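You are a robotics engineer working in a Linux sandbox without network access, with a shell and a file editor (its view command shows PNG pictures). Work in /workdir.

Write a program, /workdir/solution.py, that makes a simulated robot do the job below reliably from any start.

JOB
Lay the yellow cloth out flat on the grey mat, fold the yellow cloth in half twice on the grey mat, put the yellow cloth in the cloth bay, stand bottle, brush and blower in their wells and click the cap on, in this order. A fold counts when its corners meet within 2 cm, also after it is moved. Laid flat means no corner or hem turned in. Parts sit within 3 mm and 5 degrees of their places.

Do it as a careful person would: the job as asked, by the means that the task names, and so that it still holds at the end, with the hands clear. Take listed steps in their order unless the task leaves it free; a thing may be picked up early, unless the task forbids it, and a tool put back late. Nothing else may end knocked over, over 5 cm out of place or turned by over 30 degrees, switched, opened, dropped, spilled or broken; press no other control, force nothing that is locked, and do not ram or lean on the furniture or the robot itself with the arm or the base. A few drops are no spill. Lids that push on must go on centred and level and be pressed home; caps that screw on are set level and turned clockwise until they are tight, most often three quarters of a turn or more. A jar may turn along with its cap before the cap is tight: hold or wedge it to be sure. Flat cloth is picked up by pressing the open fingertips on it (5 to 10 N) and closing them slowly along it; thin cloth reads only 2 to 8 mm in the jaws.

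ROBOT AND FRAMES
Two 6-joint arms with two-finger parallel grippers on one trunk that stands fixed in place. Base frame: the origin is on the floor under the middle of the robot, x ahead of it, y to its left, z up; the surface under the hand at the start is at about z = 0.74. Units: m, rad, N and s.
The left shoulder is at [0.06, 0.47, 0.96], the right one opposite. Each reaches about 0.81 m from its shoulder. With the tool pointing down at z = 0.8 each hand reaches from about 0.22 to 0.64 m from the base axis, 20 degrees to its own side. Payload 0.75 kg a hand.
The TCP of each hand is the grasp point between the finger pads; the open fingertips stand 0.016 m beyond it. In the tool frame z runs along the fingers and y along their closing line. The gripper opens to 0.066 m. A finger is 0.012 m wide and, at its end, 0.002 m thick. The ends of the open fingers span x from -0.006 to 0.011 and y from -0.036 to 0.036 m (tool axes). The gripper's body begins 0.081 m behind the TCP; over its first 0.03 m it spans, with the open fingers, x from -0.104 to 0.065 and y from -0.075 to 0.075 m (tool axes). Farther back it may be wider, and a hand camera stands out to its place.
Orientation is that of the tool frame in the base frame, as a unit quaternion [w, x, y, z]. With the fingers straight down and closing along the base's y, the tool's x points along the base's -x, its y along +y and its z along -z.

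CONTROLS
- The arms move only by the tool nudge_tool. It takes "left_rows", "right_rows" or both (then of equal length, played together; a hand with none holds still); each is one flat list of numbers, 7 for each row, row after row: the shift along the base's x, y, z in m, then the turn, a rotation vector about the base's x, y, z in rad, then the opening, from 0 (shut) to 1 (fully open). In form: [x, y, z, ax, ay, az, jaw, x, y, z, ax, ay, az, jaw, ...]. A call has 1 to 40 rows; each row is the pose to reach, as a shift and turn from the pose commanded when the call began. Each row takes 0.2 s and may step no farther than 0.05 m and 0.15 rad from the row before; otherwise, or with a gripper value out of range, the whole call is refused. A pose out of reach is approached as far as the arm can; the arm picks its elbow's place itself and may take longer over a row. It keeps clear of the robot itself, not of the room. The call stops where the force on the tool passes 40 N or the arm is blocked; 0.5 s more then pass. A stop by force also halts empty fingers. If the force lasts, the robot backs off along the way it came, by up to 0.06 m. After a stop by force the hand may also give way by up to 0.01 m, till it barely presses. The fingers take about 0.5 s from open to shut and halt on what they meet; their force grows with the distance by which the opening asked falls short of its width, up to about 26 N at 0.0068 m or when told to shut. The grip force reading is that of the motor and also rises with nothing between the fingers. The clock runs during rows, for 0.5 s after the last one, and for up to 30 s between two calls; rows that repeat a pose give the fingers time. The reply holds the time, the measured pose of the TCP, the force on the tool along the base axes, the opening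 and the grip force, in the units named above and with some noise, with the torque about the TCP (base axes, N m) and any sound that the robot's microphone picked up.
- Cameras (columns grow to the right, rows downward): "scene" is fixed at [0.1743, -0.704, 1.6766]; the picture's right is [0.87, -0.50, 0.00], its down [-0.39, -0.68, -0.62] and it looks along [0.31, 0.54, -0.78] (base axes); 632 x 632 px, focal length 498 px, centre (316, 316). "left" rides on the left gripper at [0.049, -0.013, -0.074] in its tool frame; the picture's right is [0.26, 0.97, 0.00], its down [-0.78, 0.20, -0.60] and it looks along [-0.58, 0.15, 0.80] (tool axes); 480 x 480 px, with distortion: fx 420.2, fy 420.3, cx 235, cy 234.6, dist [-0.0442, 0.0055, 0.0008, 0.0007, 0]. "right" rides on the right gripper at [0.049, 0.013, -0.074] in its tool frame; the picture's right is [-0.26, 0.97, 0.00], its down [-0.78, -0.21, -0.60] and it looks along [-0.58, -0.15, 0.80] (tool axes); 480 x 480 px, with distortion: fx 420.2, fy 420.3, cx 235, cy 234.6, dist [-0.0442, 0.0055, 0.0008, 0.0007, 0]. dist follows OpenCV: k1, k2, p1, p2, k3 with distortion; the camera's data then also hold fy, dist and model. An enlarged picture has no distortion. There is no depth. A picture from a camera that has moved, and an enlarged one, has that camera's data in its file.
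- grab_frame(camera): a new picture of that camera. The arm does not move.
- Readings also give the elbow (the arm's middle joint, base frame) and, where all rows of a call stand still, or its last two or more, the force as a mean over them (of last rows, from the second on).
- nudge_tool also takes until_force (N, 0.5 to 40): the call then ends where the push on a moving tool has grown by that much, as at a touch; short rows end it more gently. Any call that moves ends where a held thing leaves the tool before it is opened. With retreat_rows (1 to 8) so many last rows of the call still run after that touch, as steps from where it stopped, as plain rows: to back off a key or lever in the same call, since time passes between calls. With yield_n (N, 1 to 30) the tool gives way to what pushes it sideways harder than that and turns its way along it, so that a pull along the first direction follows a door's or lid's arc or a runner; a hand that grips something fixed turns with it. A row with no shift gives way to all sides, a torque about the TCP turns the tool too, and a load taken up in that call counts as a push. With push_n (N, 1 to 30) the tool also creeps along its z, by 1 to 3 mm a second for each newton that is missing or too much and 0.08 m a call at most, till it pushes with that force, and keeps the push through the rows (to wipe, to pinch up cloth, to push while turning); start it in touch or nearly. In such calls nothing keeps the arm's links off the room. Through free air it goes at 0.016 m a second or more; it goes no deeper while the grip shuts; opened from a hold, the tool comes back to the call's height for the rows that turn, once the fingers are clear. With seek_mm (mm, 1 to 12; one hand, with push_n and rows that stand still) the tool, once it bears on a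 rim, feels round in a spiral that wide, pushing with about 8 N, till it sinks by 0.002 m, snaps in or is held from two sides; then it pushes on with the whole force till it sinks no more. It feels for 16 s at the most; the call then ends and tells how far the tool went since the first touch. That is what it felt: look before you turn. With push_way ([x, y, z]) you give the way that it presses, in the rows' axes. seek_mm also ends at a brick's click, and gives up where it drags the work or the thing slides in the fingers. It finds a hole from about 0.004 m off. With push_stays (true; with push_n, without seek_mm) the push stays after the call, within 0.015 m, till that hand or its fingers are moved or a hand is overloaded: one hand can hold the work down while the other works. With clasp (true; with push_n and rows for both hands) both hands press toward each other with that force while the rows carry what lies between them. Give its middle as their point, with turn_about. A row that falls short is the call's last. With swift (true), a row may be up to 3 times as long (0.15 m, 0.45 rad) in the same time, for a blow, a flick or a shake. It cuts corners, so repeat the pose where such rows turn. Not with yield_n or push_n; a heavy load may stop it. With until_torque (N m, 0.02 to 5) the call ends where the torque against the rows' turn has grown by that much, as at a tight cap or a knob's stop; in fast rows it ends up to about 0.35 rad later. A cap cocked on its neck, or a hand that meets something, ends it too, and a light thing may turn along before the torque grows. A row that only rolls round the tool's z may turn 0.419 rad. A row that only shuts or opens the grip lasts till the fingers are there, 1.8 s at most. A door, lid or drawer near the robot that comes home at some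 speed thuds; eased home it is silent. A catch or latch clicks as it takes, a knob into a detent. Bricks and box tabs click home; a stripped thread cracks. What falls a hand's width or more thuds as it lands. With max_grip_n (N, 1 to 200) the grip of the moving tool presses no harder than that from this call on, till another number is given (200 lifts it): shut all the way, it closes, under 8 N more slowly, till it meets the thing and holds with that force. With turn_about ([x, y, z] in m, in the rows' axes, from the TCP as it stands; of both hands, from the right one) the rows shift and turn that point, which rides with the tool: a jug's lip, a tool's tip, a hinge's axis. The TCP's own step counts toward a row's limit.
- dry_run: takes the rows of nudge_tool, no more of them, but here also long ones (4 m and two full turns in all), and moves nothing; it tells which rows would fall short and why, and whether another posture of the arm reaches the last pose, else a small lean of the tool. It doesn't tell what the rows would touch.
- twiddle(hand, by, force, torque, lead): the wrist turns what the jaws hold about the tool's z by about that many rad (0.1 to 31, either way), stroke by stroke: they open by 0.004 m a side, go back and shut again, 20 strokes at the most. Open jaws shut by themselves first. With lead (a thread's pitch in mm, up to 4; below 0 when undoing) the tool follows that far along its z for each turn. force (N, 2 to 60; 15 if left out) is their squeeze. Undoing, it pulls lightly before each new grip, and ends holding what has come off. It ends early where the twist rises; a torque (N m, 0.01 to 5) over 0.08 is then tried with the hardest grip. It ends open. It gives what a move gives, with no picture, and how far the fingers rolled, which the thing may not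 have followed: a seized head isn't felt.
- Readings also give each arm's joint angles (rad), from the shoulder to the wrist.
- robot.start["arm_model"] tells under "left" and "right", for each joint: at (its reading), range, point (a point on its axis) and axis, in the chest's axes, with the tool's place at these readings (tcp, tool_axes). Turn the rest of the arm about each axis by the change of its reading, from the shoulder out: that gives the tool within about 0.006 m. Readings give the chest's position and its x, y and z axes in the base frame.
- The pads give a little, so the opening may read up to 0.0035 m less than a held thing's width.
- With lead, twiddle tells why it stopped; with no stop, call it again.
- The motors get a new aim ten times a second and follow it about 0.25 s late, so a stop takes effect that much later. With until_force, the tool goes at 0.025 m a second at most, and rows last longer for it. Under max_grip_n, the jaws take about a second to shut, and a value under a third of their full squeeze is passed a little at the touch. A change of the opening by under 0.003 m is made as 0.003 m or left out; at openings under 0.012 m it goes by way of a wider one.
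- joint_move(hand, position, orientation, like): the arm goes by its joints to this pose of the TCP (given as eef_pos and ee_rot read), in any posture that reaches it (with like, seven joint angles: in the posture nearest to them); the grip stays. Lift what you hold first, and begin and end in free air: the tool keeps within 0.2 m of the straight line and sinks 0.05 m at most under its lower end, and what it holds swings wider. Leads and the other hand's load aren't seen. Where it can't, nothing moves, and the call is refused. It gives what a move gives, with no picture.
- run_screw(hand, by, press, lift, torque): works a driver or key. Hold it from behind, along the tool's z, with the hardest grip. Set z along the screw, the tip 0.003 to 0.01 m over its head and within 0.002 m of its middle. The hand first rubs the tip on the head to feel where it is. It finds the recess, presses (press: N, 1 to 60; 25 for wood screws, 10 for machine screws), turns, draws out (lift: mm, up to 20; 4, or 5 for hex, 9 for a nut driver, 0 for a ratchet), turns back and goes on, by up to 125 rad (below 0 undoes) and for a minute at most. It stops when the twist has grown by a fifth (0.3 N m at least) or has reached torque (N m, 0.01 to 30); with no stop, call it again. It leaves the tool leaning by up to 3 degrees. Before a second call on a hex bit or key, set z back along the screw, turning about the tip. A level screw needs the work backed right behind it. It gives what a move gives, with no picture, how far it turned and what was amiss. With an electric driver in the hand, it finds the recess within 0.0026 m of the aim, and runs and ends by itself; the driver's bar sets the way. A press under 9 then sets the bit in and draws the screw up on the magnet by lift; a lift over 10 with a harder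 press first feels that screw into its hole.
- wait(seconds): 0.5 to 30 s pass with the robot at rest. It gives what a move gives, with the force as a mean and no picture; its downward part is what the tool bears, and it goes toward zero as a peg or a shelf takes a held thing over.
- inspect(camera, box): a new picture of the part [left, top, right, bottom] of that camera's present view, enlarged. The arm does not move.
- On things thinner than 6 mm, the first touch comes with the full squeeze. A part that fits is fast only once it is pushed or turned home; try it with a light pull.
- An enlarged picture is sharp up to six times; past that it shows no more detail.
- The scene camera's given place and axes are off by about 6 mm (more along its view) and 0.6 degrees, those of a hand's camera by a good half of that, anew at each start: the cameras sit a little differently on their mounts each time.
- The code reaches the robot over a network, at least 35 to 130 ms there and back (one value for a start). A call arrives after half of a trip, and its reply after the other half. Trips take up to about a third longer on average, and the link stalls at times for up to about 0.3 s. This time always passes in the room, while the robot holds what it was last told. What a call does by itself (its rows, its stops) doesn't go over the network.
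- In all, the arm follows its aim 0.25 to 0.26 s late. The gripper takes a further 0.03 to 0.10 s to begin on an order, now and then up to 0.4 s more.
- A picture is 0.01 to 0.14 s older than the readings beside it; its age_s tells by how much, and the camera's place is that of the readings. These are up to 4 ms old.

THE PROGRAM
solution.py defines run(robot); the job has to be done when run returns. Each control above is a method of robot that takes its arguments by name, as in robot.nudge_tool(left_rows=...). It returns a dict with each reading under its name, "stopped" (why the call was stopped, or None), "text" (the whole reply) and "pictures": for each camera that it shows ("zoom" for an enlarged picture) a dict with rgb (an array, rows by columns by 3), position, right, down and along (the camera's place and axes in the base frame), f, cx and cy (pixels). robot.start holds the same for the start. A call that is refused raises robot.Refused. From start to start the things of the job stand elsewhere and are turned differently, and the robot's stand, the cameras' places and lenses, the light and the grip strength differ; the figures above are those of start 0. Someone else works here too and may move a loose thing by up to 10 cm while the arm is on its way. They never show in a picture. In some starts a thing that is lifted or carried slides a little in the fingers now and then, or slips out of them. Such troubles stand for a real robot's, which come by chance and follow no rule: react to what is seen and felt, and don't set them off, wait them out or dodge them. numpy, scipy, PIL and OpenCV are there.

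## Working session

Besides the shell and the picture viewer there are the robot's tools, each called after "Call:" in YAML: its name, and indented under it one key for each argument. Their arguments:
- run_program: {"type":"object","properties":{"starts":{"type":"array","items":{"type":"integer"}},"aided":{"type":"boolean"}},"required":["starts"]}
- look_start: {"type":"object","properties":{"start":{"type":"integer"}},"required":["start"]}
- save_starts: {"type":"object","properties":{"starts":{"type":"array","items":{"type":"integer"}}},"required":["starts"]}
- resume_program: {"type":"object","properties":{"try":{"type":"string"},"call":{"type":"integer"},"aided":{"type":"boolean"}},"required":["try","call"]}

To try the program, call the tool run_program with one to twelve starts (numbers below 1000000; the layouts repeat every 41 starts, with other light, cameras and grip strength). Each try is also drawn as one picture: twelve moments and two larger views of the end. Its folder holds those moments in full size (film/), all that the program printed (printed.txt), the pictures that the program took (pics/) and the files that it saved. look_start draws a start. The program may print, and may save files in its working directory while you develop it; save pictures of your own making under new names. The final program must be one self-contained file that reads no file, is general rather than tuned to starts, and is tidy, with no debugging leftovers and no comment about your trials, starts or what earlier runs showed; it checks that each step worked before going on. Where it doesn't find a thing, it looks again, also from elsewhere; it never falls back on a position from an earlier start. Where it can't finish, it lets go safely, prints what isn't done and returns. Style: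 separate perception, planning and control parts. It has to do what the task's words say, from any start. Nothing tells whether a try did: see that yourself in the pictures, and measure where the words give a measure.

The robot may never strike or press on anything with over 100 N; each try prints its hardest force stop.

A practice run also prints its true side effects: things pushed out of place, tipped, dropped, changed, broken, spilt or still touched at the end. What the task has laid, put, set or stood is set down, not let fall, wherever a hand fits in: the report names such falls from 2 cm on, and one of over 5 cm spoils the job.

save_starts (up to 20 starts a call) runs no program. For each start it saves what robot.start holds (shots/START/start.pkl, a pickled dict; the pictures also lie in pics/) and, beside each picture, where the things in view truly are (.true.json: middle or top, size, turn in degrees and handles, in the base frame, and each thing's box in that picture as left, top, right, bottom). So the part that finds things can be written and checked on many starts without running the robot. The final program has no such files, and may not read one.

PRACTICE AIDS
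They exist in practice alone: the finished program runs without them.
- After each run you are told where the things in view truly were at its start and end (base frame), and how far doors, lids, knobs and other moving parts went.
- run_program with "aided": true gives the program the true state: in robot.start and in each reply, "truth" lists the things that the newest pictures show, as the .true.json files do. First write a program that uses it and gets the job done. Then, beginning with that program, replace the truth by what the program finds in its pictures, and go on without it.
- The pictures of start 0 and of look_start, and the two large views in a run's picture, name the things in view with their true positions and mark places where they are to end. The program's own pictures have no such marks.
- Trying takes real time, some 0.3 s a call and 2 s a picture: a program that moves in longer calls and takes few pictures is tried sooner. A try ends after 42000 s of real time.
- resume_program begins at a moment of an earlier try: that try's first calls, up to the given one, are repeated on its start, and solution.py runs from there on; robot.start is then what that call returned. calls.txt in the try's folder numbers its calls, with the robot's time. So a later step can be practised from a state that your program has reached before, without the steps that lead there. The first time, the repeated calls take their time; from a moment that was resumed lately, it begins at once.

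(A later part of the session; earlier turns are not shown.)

```bash
cd /workdir; wc -l src/*.py dev/*.py queue/*; cat src/a_head.py; cat dev/jobs.py; cat queue/all.py
```

```text
    57 src/a_head.py
   180 src/b_kin.py
   458 src/c_calib.py
   192 src/d_cloth.py
   353 src/e_parts.py
   155 src/k_plan.py
   399 src/l_plan_cloth.py
   111 src/l_plan_parts.py
   219 src/m_control.py
   506 src/n_cloth.py
   273 src/o_parts.py
    49 src/p_survey.py
   103 dev/base.py
    22 dev/corners.py
    18 dev/corners2.py
   126 dev/devrun.py
    15 dev/dogear.py
    25 dev/dogear2.py
    12 dev/ears.py
    92 dev/edges.py
   196 dev/exp.py
    15 dev/f1num.py
    17 dev/f1reg.py
    13 dev/first.py
    19 dev/hangnum.py
    11 dev/hangs.py
    13 dev/heaps.py
    14 dev/heaps2.py
    18 dev/job029.py
    66 dev/jobs.py
   120 dev/jobs_old.py
    11 dev/late.py
    21 dev/lib.py
    52 dev/mock.py
    16 dev/montage.py
    14 dev/pdata.py
     6 dev/pics.py
    14 dev/runner.py
     8 dev/seq.py
    29 dev/sheet.py
    11 dev/shots.py
     5 dev/show.py
    18 dev/story.py
     9 dev/sub.py
    17 dev/summ.py
    16 dev/t_c.py
    17 dev/t_cal.py
    23 dev/t_cloth.py
    19 dev/t_f1.py
     8 dev/t_f2.py
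    12 dev/t_find.py
    57 dev/t_fing.py
    20 dev/t_fit.py
    43 dev/t_geo.py
    23 dev/t_hand.py
    14 dev/t_hand2.py
    18 dev/t_hand3.py
    23 dev/t_kin.py
    46 dev/t_kin2.py
    28 dev/t_kin3.py
    14 dev/t_lay.py
    22 dev/t_p2.py
    26 dev/t_parts.py
    29 dev/t_pplan.py
    33 dev/t_reach.py
    19 dev/t_rel.py
    23 dev/t_sag.py
    19 dev/t_skew.py
    12 dev/t_sq.py
    20 dev/t_st.py
    19 dev/vis.py
     2 queue/3_a.py.taken
     8 queue/all.py
  4711 total
"""Pack the screen cleaning kit: spread and fold the cloth, stow it, stand the parts, click the cap on.

The file has five parts: the known shapes, kinematics, perception, planning, and control with the job itself.
All poses are true poses in a frame whose table top is z = TABLE; the arms' readings are mapped into it by a
calibration that the program makes from its own pictures.
"""
from copy import copy
from itertools import islice, permutations, product, tee

import cv2
import numpy as np
from scipy import ndimage
from scipy.optimize import least_squares
from scipy.spatial.transform import Rotation

HANDS = ("left", "right")
UP = np.array([0.0, 0.0, 1.0])

# ======================================================================================================
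# Known shapes (m)
# ======================================================================================================
TABLE = 0.74
BOARD_TOP = 0.748
BAY_FLOOR = 0.752
CASE_TOP = 0.776
MAT_HALF = 0.2
CLOTH_SIDE = 0.315
STRIP_WIDTH = 0.153  # of the cloth folded once
LEAFLET_HALF, LEAFLET_LEAN, LEAFLET_TOP = 0.21, 0.35, TABLE + 0.27
PLATFORM_FRONT, PLATFORM_TOP = 0.21, 0.835  # the robot's own platform
# In the case's frame the origin is the middle of the cloth bay and x points to the wells.
BOARD_BOX = (-0.176, 0.164, -0.13, 0.13)
CASE_BOX = (-0.102, 0.160, -0.103, 0.103)
BAY_HALF = 0.099
BLOCK_BOX = (0.099, 0.157, -0.1, 0.1)
WELLS = {"bottle": (0.128, 0.062, 0.0168), "brush": (0.128, 0.004, 0.0103), "blower": (0.128, -0.058, 0.0208)}
# The parts are solids of revolution. Rings from the foot up: height, radius, and the colour from there to the next ring.
PROFILES = {
    "bottle": [(0, 0.0148, "white"), (0.0015, 0.016, "white"), (0.03, 0.016, "teal"), (0.0665, 0.016, "white"),
               (0.073, 0.016, "white"), (0.0792, 0.0128, "white"), (0.0793, 0.0092, "white"), (0.0913, 0.0092, "white"),
               (0.0914, 0.006, "white"), (0.098, 0.006, "white"), (0.1025, 0.003, None)],
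    "brush": [(0, 0.0084, "red"), (0.0012, 0.0095, "red"), (0.0474, 0.0095, "steel"), (0.0576, 0.0089, "bristle"),
              (0.0785, 0.0118, "bristle"), (0.084, 0.008, None)],
    "blower": [(0, 0.018, "black"), (0.0025, 0.02, "black"), (0.044, 0.02, "black"), (0.056, 0.017, "black"),
               (0.066, 0.0067, "orange"), (0.076, 0.0043, "orange"), (0.1, 0.002, None)],
    "cap": [(0, 0.012, "teal"), (0.028, 0.012, None)]}
CAP_SEAT = 0.0792  # the height of the cap's rim on the bottle

JAW_SPAN = 0.066
TIP = np.array([0.004, 0.0, 0.016])  # middle of the fingertips in the tool frame
# Outline of the open +y finger as its camera sees it: inner edge, tip, outer edge.
FINGER = np.array([[-0.0211, 0.0379, -0.0455], [-0.0002, 0.0323, 0.0143], [0.0094, 0.0323, 0.0143],
                   [0.0094, 0.0347, 0.0143], [0.0186, 0.0533, -0.0305]])


class Failed(Exception):
    """A step could not be done."""
def setup(parts=False):
    global w
    robot.rig=rig
    if parts: watch_parts(d)
    w=d.work=ClothWork(rig); watch_cloth(d)
    w.trail=.45; w.narrow=.024; w.gather=.01; w.beyond=.001; w.wider=-.006; w.high=.014; w.inset=.029; w.depth=.013; w.taut=.01; w.along=0.; w.low=.035
    def after(q,r,a): d.p('   true corners',[tuple(r3(np.array(corner_truth(q,p)))) for p in (0,16,32,48)],'long',long_sign(q))
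    d.wrap(Square,'faults',after)
def begin(parts=False):
    global pw
    dev_start(d,rig,False); setup(parts)
    pw=PartWork(rig,d.views); os.environ.get('MOCK') or pw.clear_the_way(); d.p('cleared')
def resume(run,parts=False):
    global pw
    dev_resume(d,rig,run); setup(parts); pw=PartWork(rig,[]); w.middle=at_height(d.cloth()[0].mean(0),TABLE)
def pairs(sh):
    """far and near corner pairs of a strip, lower one first"""
    if hasattr(d,'P1'): return d.P1
    K=d.cloth()[0]; order=np.argsort(K@sh.ahead); return [p[np.argsort(K[p,2])] for p in (order[2:],order[:2])]
def f1(o):
    d.stage='f1'; C0=d.cloth()[0]
    def shorten(c):
        d.zoom(c+.07*LEFTWARD,.2); K=d.cloth()[0]; ClothWork.shorten_top(w,c); d.zoom(c+.07*LEFTWARD,.2); K2=d.cloth()[0]; o=np.argsort(K[:,0]); P=[p[np.argsort(C0[p,0])] for p in (o[2:],o[:2])]; d.P1=P
        d.P('shorten',w.narrow,w.gather,'before',*[r3(K[p[1]]-K[p[0]]) for p in P],'moved bottom/top',*[r3((K2-K)[p,1]) for p in P])
    w.shorten_top=shorten; w.fold_first(Sheet(o)); o=w.outline(distance=.38); sh=Sheet(o); K=d.cloth()[0]; R=np.array([sh.ahead,sh.across,UP]).T
    d.P('f1 trail',w.trail,'top-bottom far/near',*[r3((K[p[1]]-K[p[0]])@R) for p in pairs(sh)],'sheet',r3(sh.sides),r3(sh.ragged),r3(sh.blunt),d.n); return o,max(norm(K[p[0]]-K[p[1]]) for p in pairs(sh))
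def f2(o,verbose=False):
    d.stage='f2'; sh=Sheet(o); far,near=pairs(sh); K0=d.cloth()[0]; R=np.array([sh.ahead,sh.across,UP]).T; say=d.P if verbose else d.p
    def show(what):
        K=d.cloth()[0]; m=K[far].mean(0)*[1,1,0]+[0,0,TABLE]; say(what,'far',r3((K[far]-m)@R),'near',r3((K[near]-m)@R),'near-tip',r3((K[near]-rig.tip('left'))@R),[rig.opening[h] for h in HANDS])
    def creep(*a):
        r=ClothWork.creep(w,*a); rig.look('right'); d.zoom(sh.corners[2],.12); show('late'); moved=at_height((d.cloth()[0]-K0)[far].mean(0),0)+w.v['back']*sh.ahead
        d.events.append(dict(kind='late',n=d.n,corners=sh.corners,moved=moved,C=d.cloth()[0],far=far)); say('far end moved',r3(moved@R),'seen',r3(r)); return r
    def let_out(*a):
        [rig.look(h) for h in HANDS]; d.zoom(rig.tip('left')-.06*AHEAD-.06*LEFTWARD,.17); show('down'); ClothWork.let_out(w,*a); rig.look('left'); show('out')
    def clamp_corner(strip):
        r=ClothWork.clamp_corner(w,strip); rig.look('left'); K=d.cloth()[0]; say('clamped: near-seen',r3((K[near]-r[1])@R),'moved',r3((K-K0)[near]@R),'near-tip',r3((K[near]-rig.tip('left'))@R),rig.opening['left']); return r
    def pull(*a):
        show('left out'); ClothWork.pull(w,*a); rig.look('left'); show('pulled')
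    w.pull=pull; w.creep=creep; w.let_out=let_out; w.clamp_corner=clamp_corner
    w.fold_second(o); o=w.outline(distance=.3); K=d.cloth()[0]; sh=Sheet(o); d.zoom(o.centre,.13); d.far,d.near=far,near
    d.P('f2',{a:r3(b) for a,b in w.v.items()},'max',max(misses(K)),'near-far',r3((K[near].mean(0)-K[far].mean(0))@R),'sheet',r3(sh.sides),r3(sh.ragged),r3(sh.blunt),d.n); return o,max(misses(K))/1000
def st(o):
    d.stage='st'; pw.find_case(); K0=d.cloth()[0]; z=np.r_[d.far,d.near]
    def clamp(sq):
        ClothWork.clamp_square(w,sq); rig.look('right'); K=d.cloth()[0]; d.P('clamped square',rig.opening['right'],'moved',r3((K-K0)[z]))
    w.clamp_square=clamp; w.stow(Sheet(o)); o=w.outline(['right'],.3,BAY_FLOOR+.004); K=d.cloth()[0]; z=np.argsort(K0[:,2]); z=np.r_[d.far,d.near] if hasattr(d,'far') else z
    d.P('st max',max(misses(K)),'change',r3((K-K[z[0]]-K0+K0[z[0]])[z[1:]]),r3(rig.room.case.inv()(K).mean(0)),'outline',r3(rig.room.case.inv()(o.points)[:,:2].min(0)),r3(rig.room.case.inv()(o.points)[:,:2].max(0)),d.n); rig.room.bay_filled=True; return o
def guarded(f,*a):
    try: return f(*a)
    except Failed as e:
        d.P('FAILED',d.stage,e,[x.name for x in traceback.extract_tb(sys.exc_info()[2])[1:] if 'devrun' not in x.filename][-4:])
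        try: w.put_down()
        except Failed as e2: d.P('put down failed',e2); w.release(.6)
def corner_truth(q,place):
    C=d.cloth()[0]; c=C[norm(C-q.rim[place]).argmin()]; return c[2]-TABLE,norm((c-q.rim[place])[:2])
def long_sign(q):
    C=d.cloth()[0]; return 1 if norm(q.corners-C[0]).argmin()%2==0 else -1
def flat(limit):
    d.stage='spread'; t=d.clock; o=w.spread(limit); d.P('FLAT after %d'%(d.clock-t),d.cloth()[1],*true_shape(d.cloth()[0]),d.n); return o
def parts(limit=9999):
    d.stage='parts'
    for n in PROFILES:
        if d.clock>limit: break
        try: pw.seat(n)
        except Failed as e: d.P('PART FAILED',n,e); break
S=[18,19,20,22,24,26,28,29,30,31,32,34]; k=S.index(seed) if seed in S else 1
begin(True)
w.narrow=[.018,.024,.03][k%3]; w.gather=[.01,.014][k//3%2]; w.low=[.035,.02][k%2]
o=guarded(flat,470)
r=o and guarded(f1,o)
r=r and r[1]<.04 and guarded(f2,r[0])
r=r and r[1]<.05 and guarded(st,r[0])
if r: parts(620)
```

```bash
cd /workdir; cat src/n_cloth.py
```

```text
# ======================================================================================================
# Control: the cloth
# ======================================================================================================
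class ClothWork:
    """Spreads, folds and stows the cloth."""

    def __init__(self, rig):
        self.rig, self.room, self.calibration = rig, rig.room, rig.calibration
        self.middle = self.calibration.mat([0.0, 0.3, TABLE])  # where the cloth is looked for first
        self.worn, self.opposite = [], False  # where corners were last let go, and whether they were opposite ones
        self.turned = False  # whether the last lay turned the cloth over, which leaves the held hem folded on top
        self.missed = LEVEL  # where a close look last failed to show a tip
        self.held = {}  # by hand: the bearing that the held tip points to, from the bearing that the hand faces

    # ------------------------------------------------------------------------------------------ looking
    def outline(self, hands=HANDS, distance=0.46, z=TABLE + 0.002):
        """The cloth's outline, from as many pictures as it takes to see all round it."""
        rig, views = self.rig, []
        elsewhere = [self.calibration.mat([x, y, TABLE]) for x, y in ((0, 0), (0, 0.35), (0, -0.3), (0, 0.6), (0.25, 0.35))]
        targets = {hand: self.middle - 0.03 * unit(at_height(self.middle - SHOULDER[hand], 0)) for hand in hands}
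        for tries in range(8):
            views += rig.sight(targets, distance, swing=0.4 * (tries % 3 - 1) * (tries > 1))
            outline = Outline(views, self.calibration, z)
            if not outline.found and not elsewhere:
                break
            wanted = [elsewhere.pop(0)] if not outline.found else [
                gap for gap in outline.gaps() if all(norm(gap - rig.tip(hand)) > 0.12 for hand in self.held)]
            if outline.found:
                self.middle = outline.centre
                if not wanted or tries >= 3:
                    return outline
            targets = {min(hands, key=lambda hand: norm(point - SHOULDER[hand])): point for point in wanted[::-1]}
        raise Failed("the cloth is not to be seen")

    # ------------------------------------------------------------------------------------------ holding
    def holds(self):
        return {hand: Hold.of(hand, self.rig.tool(hand)) for hand in self.held}

    def grips(self, hand):
        return self.rig.opening[hand] > 0.0006

    def approach(self, holds, jaws=None):
        """Bring the hands over their holds, open unless `jaws` says otherwise; an idle hand gets out of the way."""
        goals = {hand: self.rig.arm(hand).joints(hover_over(hold)) for hand, hold in holds.items()}
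        goals.update({hand: resting_joints(self.room, hand) for hand in HANDS if hand not in holds and hand not in self.held})
        self.rig.travel(goals, hold=1, jaws=jaws or {hand: 1.0 for hand in holds})

    def touch(self, holds, jaws, push):
        """From the hover, set the fingertips down and press."""
        rig = self.rig
        rig.glide({hand: [hold.pose.shifted(0.016 * UP)] for hand, hold in holds.items()}, 0.08, jaws=jaws)
        rig.settle({hand: hold.pose.shifted(0.013 * UP) for hand, hold in holds.items()}, 0.002, 2)
        rig.glide({hand: [hold.pose.shifted(0.002 * UP)] for hand, hold in holds.items()}, 0.05)
        rig.grip(jaws, 3, push_n=push, push_way=[0, 0, -1])

    def pinch(self, holds, jaws, push=6.0, rows=4):
        """Press the fingertips down and close them over so many rows."""
        rig = self.rig
        self.touch(holds, jaws, push)
        for _ in range(2):
            closing = {hand: [(1e-4 * (k % 2) * UP, LEVEL, max(0, rig.jaw[hand] * (1 - (k + 1) / rows))) for k in range(rows + 2)]
                       for hand in holds}
            if not rig.send(closing):
                break
        self.held.update({hand: 0.0 for hand in holds})

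    def slide_jaws(self, stays, jaw, rows, still=1, rise=0.0, lean=0.0, **options):
        """Open or shut the jaws while one finger keeps its place: the one on the side `stays`, by hand.

        Meanwhile that finger rises by `rise`, and the hand leans towards it by `lean`."""
        rig, tracks, jaws = self.rig, {}, {}
        times = np.minimum(1, np.arange(1, rows + still + 1) / rows)
        for hand, way in stays.items():
            start, first = Hold.of(hand, rig.tool(hand)), max(rig.jaw[hand], rig.opening[hand] / JAW_SPAN)
            side = np.sign(start.pose.r[:, 1] @ way)
            pivot = start.tip + side * max(first * JAW_SPAN, 0.003) / 2 * start.pose.r[:, 1]
            tracks[hand], jaws[hand] = [], first + times * (jaw - first)
            for t, opening in zip(times, jaws[hand] * JAW_SPAN):
                hold = start.at(start.tip, start.lean + lean * t ** 2 * way)
                hold = hold.at(pivot + t ** 2 * rise * UP - side * max(opening, 0.003) / 2 * hold.pose.r[:, 1])
                tracks[hand].append(rig.arm(hand).joints(hold.pose, rig.joints[hand]))
            if any(q is None for q in tracks[hand]):
                raise Failed("the cloth is out of reach")
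        rig.play({hand: np.array(track) for hand, track in tracks.items()}, jaws, **options)

    def pinch_tips(self, tips, turn=0.0):
        """Pinch tips of the cloth, after a close look at each; a pinch that comes up empty is tried wider."""
        rig = self.rig
        joints = rig.joints if self.held else None
        plans = {hand: plan_tip_pinch(self.room, hand, tip, turn, joints) for hand, tip in tips.items()}
        if None in plans.values():
            raise Failed("a corner is out of reach")
        holds = {hand: plan[0] for hand, plan in plans.items()}
        self.approach(holds)
        for hand, tip in tips.items():
            close = Outline([rig.look(hand)], self.calibration)
            near = [other for other in (close.tips if close.found else []) if norm(other.point - tip.point) < 0.025]
            if near:
                shift = min(near, key=lambda other: norm(other.point - tip.point) - 0.01 * other.score).point - tip.point
                moved = holds[hand].at(holds[hand].tip + shift)
                holds[hand] = moved if rig.arm(hand).joints(moved.pose) is not None else holds[hand]
            elif (not close.found or norm(close.points - tip.point).min() > 0.035) and norm(tip.point - self.missed) > 0.02:
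                self.missed = tip.point
                raise Failed("the corner is no longer there")
        self.pinch(holds, {hand: tip.opening / JAW_SPAN for hand, tip in tips.items()})
        again = {hand: hold.at(hold.tip - 0.011 * tips[hand].out) for hand, hold in holds.items() if not self.grips(hand)}
        if again:
            rig.withdraw(again, 0.02)
            self.pinch(again, {hand: tips[hand].opening / JAW_SPAN + 0.12 for hand in again}, 8.0)
        if not all(self.grips(hand) for hand in holds):
            raise Failed("a pinch came up empty")
        self.held.update({hand: bearing(tip.out) - holds[hand].facing for hand, tip in tips.items()})

    def carry(self, stages, speed=0.14):
        """Move the holding hands through stages; fails if the cloth leaves one of them."""
        rig = self.rig
        poses = plan_carry(self.room, rig.joints, stages)
        for _ in range(3):
            stopped = rig.glide(poses, speed)
            if not all(self.grips(hand) for hand in poses):
                raise Failed("the cloth slipped out")
            if not stopped:
                return
            reached = np.sum([[rig.tool(hand).gap(pose)[0] for pose in way] for hand, way in poses.items()], 0).argmin()
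            poses = {hand: way[min(reached + 1, len(way) - 1):] for hand, way in poses.items()}
        raise Failed("the hands were stopped: " + stopped)

    def lay(self, ends, way, length, travel, trail, fullness=1.6, speed=0.11):
        """Lift the cloth clear, and lay it along `way` until the hands are at `ends`."""
        for less in np.arange(0, 0.12, 0.015):
            stages = lay_stages(ends, way, length, travel - less, trail, fullness)
            if can_hold(self.room, stages[0]):
                break
        rising = blend(self.holds(), stages[0], 0.15)
        self.carry([{hand: hold.at(at_height(hold.tip, stages[0][hand].tip[2])) for hand, hold in rising.items()}, stages[0]])
        self.rig.wait(0.8)
        self.carry(stages[1:], speed)

    def release(self, jaw, away=None):
        """Open the holding hands, each moving `away` meanwhile, and draw them back along their fingers."""
        rig, hands = self.rig, list(self.held)
        self.held = {}
        if away:
            rig.shift({hand: [away[hand]] for hand in hands}, 0.03, {hand: jaw for hand in hands})
        else:
            rig.grip({hand: jaw for hand in hands}, 2)
        rig.withdraw(hands)

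    def put_down(self):
        """After a failure: lower what is still held to the table, and let go."""
        empty = {hand: self.held.pop(hand) for hand in list(self.held) if not self.grips(hand)}
        if empty:
            self.rig.grip({hand: 0.5 for hand in empty})
            self.rig.withdraw(empty)
        if len(self.held) == 1:
            self.rig.rest(*(hand for hand in HANDS if hand not in self.held))
        holds = self.holds()
        if holds:
            middle = np.mean([hold.tip for hold in holds.values()], 0)
            height = middle[2] - TABLE
            goal = np.array([self.calibration.mat.p[0] - 0.08, 0.0 if len(holds) == 2 else -0.1 * SIDE[next(iter(holds))], 0.0])
            shift = at_height(goal - middle, 0) * min(1.0, height / 0.1) if height > 0.03 else LEVEL
            self.carry([{hand: hold.at(at_height(hold.tip + shift, TABLE + 0.012)) for hand, hold in holds.items()}])
            self.worn = [self.rig.tip(hand) for hand in holds]
            self.release(0.6)

    # ---------------------------------------------------------------------------------------- spreading
    def span(self):
        return norm(self.rig.tip("left") - self.rig.tip("right"))

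    def corner_holds(self, middle, way, span, height):
        """Holds for two corners that lead the cloth along `way`, each hand turned as its corner would have it."""
        holds = {}
        for hand, hold in self.holds().items():
            tip = at_height(middle - SIDE[hand] * span / 2 * LEFTWARD, TABLE + height)
            facing = hold.facing + wrap(bearing(way - SIDE[hand] * LEFTWARD) - hold.facing - self.held[hand])
            home = bearing(tip - SHOULDER[hand])
            holds[hand] = Hold(tip, np.clip(facing, home - 2.2, home + 2.2))
        return holds

    def take_from_heap(self, outline):
        """Draw the likeliest corner out to the right, and take the end of the hem that trails from it as well."""
        rig, mat = self.rig, self.calibration.mat
        options = [(tip.score * freshness(tip, self.worn) * np.exp(-0.3 * plan[1]) * (1.3 if hand == "right" else 1), hand, tip)
                   for tip in outline.tips for hand in HANDS for plan in [plan_tip_pinch(self.room, hand, tip)] if plan]
        if not options:
            raise Failed("no corner of the cloth is in reach")
        _, hand, tip = max(options, key=lambda option: option[0])
        self.pinch_tips({hand: tip})
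        place = np.array([mat.p[0] - 0.07, -0.03, TABLE])
        if hand == "left":
            self.drag("left", place + 0.012 * UP, 0.1)
            self.release(0.6)
            self.middle = place + 0.12 * LEFTWARD
            self.pinch_tips({"right": self.outline(["left"], 0.4).tip_near(place - 0.02 * LEFTWARD)})
        for hang in (True,) if self.worn else (False, True):
            self.drag("right", place - (0.17 if hang else 0.07) * LEFTWARD + 0.07 * UP, 0.07, 0.5 * LEFTWARD, hang)
            self.middle = at_height(rig.tip("right") + 0.17 * LEFTWARD, TABLE)
            outline = self.outline(["left"], 0.42)
            tip = second_corner(self.room, outline, rig.tip("right"), rig.joints, hang)
            if tip is not None:
                self.pinch_tips({"left": tip})
                return outline
        raise Failed("no second corner is in reach")

    def drag(self, hand, goal, lift, lean=LEVEL, hang=False):
        """Lift a held tip and draw it to the goal, where it points to the right. With `hang`, the cloth first hangs from it."""
        hold = self.holds()[hand]
        home = bearing(goal - SHOULDER[hand])
        end = Hold(goal, np.clip(hold.facing + wrap(-np.pi / 2 - hold.facing - self.held[hand]), home - 1.9, home + 1.9), lean)
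        if hang:
            self.lay({hand: end}, -LEFTWARD, 0.29, 0.36, 0.0, speed=0.16)
        else:
            ways = [hold.towards(end, t) for t in (0.25, 0.7)]
            self.carry([{hand: way.at(at_height(way.tip, TABLE + lift))} for way in ways] + [{hand: end}])

    def stretch(self, middle, way):
        """Draw the two held corners apart until the cloth between them is taut. Gives their distance."""
        self.carry([self.corner_holds(middle, way, max(0.2, min(self.span(), 0.27)), 0.1)])
        for _ in range(10):
            before = self.span()
            self.rig.grip({"left": 0.0}, 10, push_n=3, push_way=[0, 1, 0])
            if not all(self.grips(hand) for hand in HANDS):
                raise Failed("the cloth slipped out")
            if self.span() < before + 0.006 or self.span() > 0.35:
                break
        return self.span()

    def spread_once(self, outline, square):
        """Take two corners, let the cloth hang from them, and lay it down again, with each face up in turn.

        What is turned under comes on top when the cloth is turned over, and there it unrolls as it trails."""
        if square is not None:
            candidates = side_candidates(outline, square, self.worn, self.turned)
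        else:
            candidates = apex_candidates(outline, self.worn) if self.opposite else edge_candidates(outline, self.worn, self.turned)
        tips, self.opposite = choose_pair(self.room, candidates), False
        if tips is None:
            self.turned = False
            outline = self.take_from_heap(outline)
        else:
            self.pinch_tips(tips, edge_turn(tips))
        left, right = (self.rig.tip(hand) for hand in HANDS)
        out = AHEAD * (1 if np.cross(left - right, outline.centre - right)[2] > 0 else -1)
        middle = cloth_place(self.room, -1)
        if square is not None and tips is not None:
            span = 0.305 - sum(0.014 if tip.square else 0.022 for tip in tips.values())
        else:
            span = self.stretch(np.array([middle[0], -0.02, 0]), out) - 0.008
            if span > 0.33:
                self.carry([self.corner_holds(np.array([middle[0], -0.02, 0]) + 0.04 * out, out, span, 0.012)])
                self.worn, self.opposite = [self.rig.tip(hand) - 0.015 * SIDE[hand] * LEFTWARD for hand in HANDS], True
                self.turned = False
                self.release(0.6)
< truncated lines 255-269 >
... slide them along."""
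        rig = self.rig
        firsts, shut = {hand: first for hand, (first, _) in strokes.items()}, {hand: 0.0 for hand in strokes}
        self.approach(firsts, shut)
        self.touch(firsts, shut, 5.0)
        for _ in range(3):
            rig.glide({hand: [last.at(at_height(last.tip, rig.tip(hand)[2])).pose] for hand, (_, last) in strokes.items()},
                      0.05, push_n=5.0, push_way=[0, 0, -1])
            if all(norm((rig.tip(hand) - last.tip)[:2]) < 0.002 for hand, (_, last) in strokes.items()):
                break
        rig.glide({hand: [rig.tool(hand).shifted(0.015 * UP), hover_over(last)] for hand, (_, last) in strokes.items()}, 0.1)

    def draw(self, outline, square, middle):
        """Draw the cloth over the mat. That pulls out its pleats, and unrolls what is turned under at its trailing end."""
        self.stroke(plan_drag(self.room, outline, square, middle))
        self.worn, self.middle = [point + middle - square.pose.p for point in self.worn], middle

    def unskew(self, outline, square, skew):
        self.stroke(plan_unskew(self.room, outline, square, skew))

    def on_mat(self, points):
        return np.abs(self.calibration.mat.inv()(points)[:, :2]).max() < MAT_HALF + 0.002

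    def spread(self, deadline):
        """Lay the cloth and tidy it, again and again, until it is flat on the mat. Gives its outline."""
        draws, unskews, way, laid_skew = 0, 0, 1, None
        while self.rig.clock < deadline:
            outline = self.outline()
            trusted = -unit(np.mean(self.worn, 0) - outline.centre) if self.worn and not draws else way * AHEAD
            square = Square(outline, trusted) if outline.area > 0.62 * CLOTH_SIDE ** 2 else None
            square = square if square is not None and square.support > 0.3 else None
            faults = square.faults(0.008 + 0.0007 * draws) if square else []
            try:
                if (square is None or self.turned or square.support < 0.42 or square.lack.max() > (0.07, 0.05, 0.035, 0.02, 0)[min(draws, 4)] and faults):
                    draws, unskews, way, laid_skew = 0, 0, 1, None
                    self.spread_once(outline, square)
                    continue
                laid_skew = square.skew if laid_skew is None else laid_skew
                excess = square.skew + np.clip(0.8 * laid_skew, -0.0175, 0.0175)  # some of the skew comes back in folding
                if faults or (not draws and square.lack.max() > 0.006) or (draws < 6 and not self.on_mat(square.corners)):
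                    worst = square.rim[max(faults, key=lambda place: square.lack[place])] if faults and draws else LEVEL
                    goals = {way: draw_goal(self.room, square, way, 0.01 + 2 * square.lack.max()) for way in (1, -1)}
                    way = 1 if worst[0] < square.pose.p[0] else -1
                    way = way if way * (goals[way] - square.pose.p)[0] > 0.012 else -way
                    draws += 1
                    self.draw(outline, square, goals[way])
                elif abs(excess) > 0.016 and unskews < 2:
                    unskews += 1
                    self.unskew(outline, square, excess + 0.019 * np.sign(excess))
                else:
                    return outline
            except Failed as trouble:
                print("spreading:", trouble)
                self.put_down()
        raise Failed("the cloth does not lie flat")

    # ------------------------------------------------------------------------------------------ folding
    def fold_first(self, sheet):
        """Pinch the cloth at the middles of its left and right edges, lift it, turn it, and lay both halves down together.

        The strip then points at the robot, with its fold on the right."""
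        near_right, far_right, far_left, near_left = sheet.corners
        edges = {"left": (near_left + far_left) / 2, "right": (near_right + far_right) / 2}
        points = {hand: edge + SIDE[hand] * 0.011 * sheet.across for hand, edge in edges.items()}
        holds = plan_fold_pinches(self.room, points, np.pi / 2)
        self.approach(holds)
        self.pinch(holds, {hand: 0.55 for hand in HANDS})
        self.rig.shift({hand: [0.012 * UP] for hand in HANDS}, 0.02)
        if not all(self.grips(hand) for hand in holds):
            raise Failed("a pinch came up empty")
        crease, turn = strip_place(self.room), wrap(np.pi - bearing(points["left"] - points["right"]))
        ends = {hand: Hold(crease + SIDE[hand] * self.span() / 2 * AHEAD + 0.008 * UP, hold.facing + turn) for hand, hold in holds.items()}
        self.lay(ends, -LEFTWARD, 0.142, 0.175, self.trail, 1.8)
        self.release(0.2, {hand: -0.004 * LEFTWARD for hand in HANDS})
        self.shorten_top(crease)
        self.middle = crease + 0.065 * LEFTWARD

    def shorten_top(self, crease):
        """The upper layer comes to lie a little beyond the lower one. A narrow pinch takes hold of it alone, and draws it back."""
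        for along in (0.125, -0.125):
            plan = plan_pinch(self.room, "right", crease + 0.04 * LEFTWARD + along * AHEAD, 0.0)
            if plan:
                jaws = {"right": self.narrow / JAW_SPAN}
                self.approach({"right": plan[0]}, jaws)
                self.touch({"right": plan[0]}, jaws, 5.0)
                self.slide_jaws({"right": -LEFTWARD}, (self.narrow - self.gather) / JAW_SPAN, 4, still=2)
                self.rig.withdraw(["right"])

    def scoop(self, hand, scoop, skim):
        """From the hover, feel for the mat, skim over it in under the edge, and shut the upper finger on the cloth."""
        rig, floor = self.rig, 0.0
        rig.glide({hand: [scoop.pose(-0.016, 0.012)]}, 0.08)
        for _ in range(2):
            aim = floor - 0.003
            rig.glide({hand: [scoop.pose(-0.016, aim)]}, 0.04)
            floor = rig.tip(hand)[2] - scoop.pose(0, 0)(TIP)[2]
            if floor > aim + 0.0015:
                break
        for depth in (-0.013, scoop.depth / 2, scoop.depth):
            rig.glide({hand: [scoop.pose(depth, floor + skim + 0.25 * max(0, depth - 0.008))]}, 0.03)
        self.slide_jaws({hand: -scoop.inward}, 0.0, 4, still=2, rise=0.003)
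        self.held[hand] = 0.0

    def close_look(self, *hands, z=TABLE + 0.004):
        return Outline([self.rig.look(hand) for hand in hands], self.calibration, z)

    def clamp_corner(self, strip):
        """Clamp both layers of the strip's open near corner with the left hand. Gives the scoop, and where the corner is.

        They lie too flat for that, so the right hand first gathers them into an arch."""
        rig, way, across, corner = self.rig, strip.ahead, strip.across, strip.corners[3]
        spare = np.clip(2 * (strip.sides[3] - STRIP_WIDTH), 0, 0.012)  # how far one layer may lie short of the other
        for look in (True, False):
            scoop = plan_scoop(self.room, "left", corner + self.inset * way, -across, way, 0.03 + spare, self.depth + spare)
            helper = Hold(scoop.edge - (0.027 + scoop.depth) * across, bearing(across), 0.45 * across)
            if look:
                rig.travel({"left": rig.arm("left").joints(scoop.hover), "right": rig.arm("right").joints(hover_over(helper))},
                           hold=1, jaws={"left": scoop.opening / JAW_SPAN, "right": 1.0})
                corner = self.close_look("right").corner(corner, -way, across)
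                if corner is None:
                    raise Failed("the cloth is no longer there")
        self.touch({"right": helper}, {"right": 0.76}, 6.0)
        rig.grip({"right": 0.545}, 3)
        self.scoop("left", scoop, 0.001)
        rig.shift({"right": [0.006 * UP]}, 0.03)
        rig.grip({"right": 1.0})
        rig.withdraw(["right"])
        if not self.grips("left"):
            raise Failed("a clamp came up empty")
        seen = self.close_look("right", z=TABLE + 0.006).corner(corner, -way, across)
        self.v = dict(first=corner - strip.corners[3], second=LEVEL if seen is None else seen - corner)
        return scoop, corner if seen is None else seen

    def fold_second(self, outline):
        """Turn the strip's near end over on to its far end, with a clamp on each side."""
        rig, strip = self.rig, Sheet(outline)
        way, across = strip.ahead, strip.across
        goal = outline.corner(strip.corners[2], way, across)
        goal = strip.corners[2] if goal is None else goal
        left, corner = self.clamp_corner(strip)
        tail = at_height(corner - rig.tip("left"), 0)
        right = Scoop(strip.corners[0] + 0.024 * way, across, way, 0.036, 0.03)
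        self.pinch_edge("right", right.edge, across, right.opening / JAW_SPAN)
        if not self.grips("right"):
            raise Failed("a pinch came up empty")
        apart = (rig.tip("left") - rig.tip("right")) @ across
        rig.glide({"left": [rig.tool("left").shifted(0.008 * UP + 0.004 * across)],
                   "right": [plan_lean_over(self.room, "right", rig.tip("right") + 0.012 * UP - self.taut * across, right)]}, 0.06)
        far = at_height(goal + (tail @ way + self.beyond) * way - (tail @ across - self.wider) * across, TABLE + self.high)
        line = rig.tip("right") - rig.tip("left")
        for back in np.arange(0, 0.04, 0.012):
            tips = {"left": far - back * way}
            tips["right"] = at_height(tips["left"] + (line @ across + 0.002) * across - (line @ way) * way, TABLE + 0.022)
            joints = {hand: rig.arm(hand).joints(rig.tool(hand).shifted(-back * way), rig.joints[hand]) for hand in HANDS}
            flips = {hand: joints[hand] is not None and plan_flip(self.room, hand, joints[hand], tips[hand], scoop)
                     for hand, scoop in zip(HANDS, (left, right))}
            if all(flips.values()):
                break
        else:
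            raise Failed("the strip's far end is out of reach")
        self.v.update(back=back, tail=tail @ np.column_stack([way, across]), apart=apart, goal=goal - strip.corners[2])
        if back:
            rig.shift({hand: [-back * way] for hand in HANDS}, 0.05)
        rig.glide({hand: poses[:13] for hand, poses in flips.items()}, 0.1)
        moved = self.creep(outline, goal - 0.055 * across, way, back) * way
        rig.glide({hand: [pose.shifted(moved) for pose in poses[13:]] for hand, poses in flips.items()}, 0.06)
        rig.settle({hand: poses[-1].shifted(moved) for hand, poses in flips.items()}, 0.0015, 2)
        self.let_out(left, right, goal + moved - back * way)
        self.middle = strip.centre + CLOTH_SIDE / 4 * way

    def creep(self, outline, point, way, back):
        """How far the edge at a point has crept along `way` since the outline was seen, but for being drawn back."""
        offsets = outline.offset(point, way, 0.035), self.close_look("left").offset(point - (back + 0.008) * way, way, 0.035)
        return -0.008 + (0 if None in offsets else offsets[1] - offsets[0])

    def let_out(self, left, right, corner):
        """Let the open side go, draw it back with the other hand until it is even with the corner below, and let that go too."""
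        rig, way, across = self.rig, left.way, -left.inward
        self.slip_out("left", left, 0.004)
        rig.shift({"left": [0.025 * UP + share * across for share in (0, 0.01, 0.02)]}, 0.08)
        pin, over = plan_corner_pin(self.room, rig.joints, corner, way, across)
        rig.glide({"left": [over]}, 0.1, jaws={"left": 1.0}, hold=1)
        beyond = self.close_look("left").offset(corner - 0.025 * way + 0.01 * across, across, 0.015)
        self.v.update(pull=0 if beyond is None else beyond + 0.01)
        self.pull(beyond, across)
        rig.glide({"left": [pin.shifted(0.02 * UP), pin.shifted(-0.003 * UP)]}, 0.06, jaws={"left": 0.0})
        self.slip_out("right", right, 0.022)
        rig.shift({hand: [0.028 * UP] for hand in HANDS}, 0.06)
        rig.withdraw(HANDS, 0.03)

    def pull(self, beyond, across):
        if beyond is not None and beyond + 0.01 > 0.002:
            self.rig.shift({"right": [-(beyond + 0.01) * across]}, 0.03)

    def slip_out(self, hand, scoop, rise):
        """Open a clamp a little, and draw it out sideways."""
        del self.held[hand]
        self.slide_jaws({hand: -scoop.inward}, 0.25, 3)
        self.rig.shift({hand: [rise * UP - (scoop.depth + 0.016) * unit(at_height(self.rig.tool(hand).r[:, 2], 0))]}, 0.04)

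    def pinch_edge(self, hand, edge, inward, jaw):
        """Press one fingertip on the cloth and keep it there, while the other pushes the edge against it."""
        self.approach({hand: plan_edge_pinch(self.room, hand, edge, inward, jaw * JAW_SPAN)})
        offset = self.close_look(hand, z=TABLE + 0.008).offset(edge, -inward, 0.012)
        if offset is None:
            raise Failed("the cloth is no longer there")
        self.touch({hand: plan_edge_pinch(self.room, hand, edge - offset * inward, inward, jaw * JAW_SPAN)}, {hand: jaw}, 7.0)
        self.slide_jaws({hand: inward}, 0.0, 7, still=2, lean=0.2)
        self.held[hand] = 0.0

    # ------------------------------------------------------------------------------------------ stowing
    def clamp_square(self, square):
        """Clamp all layers of the folded cloth at its right edge, while the left hand holds it down."""
        rig, edge = self.rig, (square.corners[0] + square.corners[1]) / 2 + self.along * square.ahead
        scoop = plan_scoop(self.room, "right", edge, square.across, square.ahead, 0.048, 0.026)
        pin = plan_pin(self.room, "left", edge + 0.11 * square.across, -0.3 * square.across)
        rig.travel({"right": rig.arm("right").joints(scoop.hover), "left": rig.arm("left").joints(hover_over(pin))},
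                   hold=1, jaws={"right": scoop.opening / JAW_SPAN, "left": 0.0})
        if self.close_look("right").offset(edge, -square.across, 0.04) is None:
            raise Failed("the cloth is no longer there")
        self.touch({"left": pin}, {"left": 0.0}, 5.0)
        self.scoop("right", scoop, 0.001)
        rig.withdraw(["left"], 0.08)
        if not self.grips("right"):
            raise Failed("a clamp came up empty")

    def stow(self, square):
        """Take the folded cloth by its right edge, and draw it over the case's wall into the bay."""
        case = self.room.case
        self.clamp_square(square)
        hold = self.holds()["right"]
        end = Hold(case.p, hold.facing + wrap(bearing(case.r[:, 1]) - bearing(square.across)))
        top, last = CASE_TOP + self.low, -0.054
        way = ((0.15, top, 0.7), (0.06, top, 0.7), (0.01, CASE_TOP + 0.03, 0.6), (last + 0.015, CASE_TOP + 0.005, 0.5), (last, BAY_FLOOR + 0.012, 0.4))
        self.carry([{"right": hold.at(hold.tip - 0.03 * square.across + 0.02 * UP)}]
                   + [{"right": end.at(case([self.along, y, z]), lean * case.r[:, 1])} for y, z, lean in way], 0.08)
        self.release(0.35, {"right": -0.006 * case.r[:, 1] + 0.004 * UP})
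        self.middle = case([0, 0, TABLE])
```

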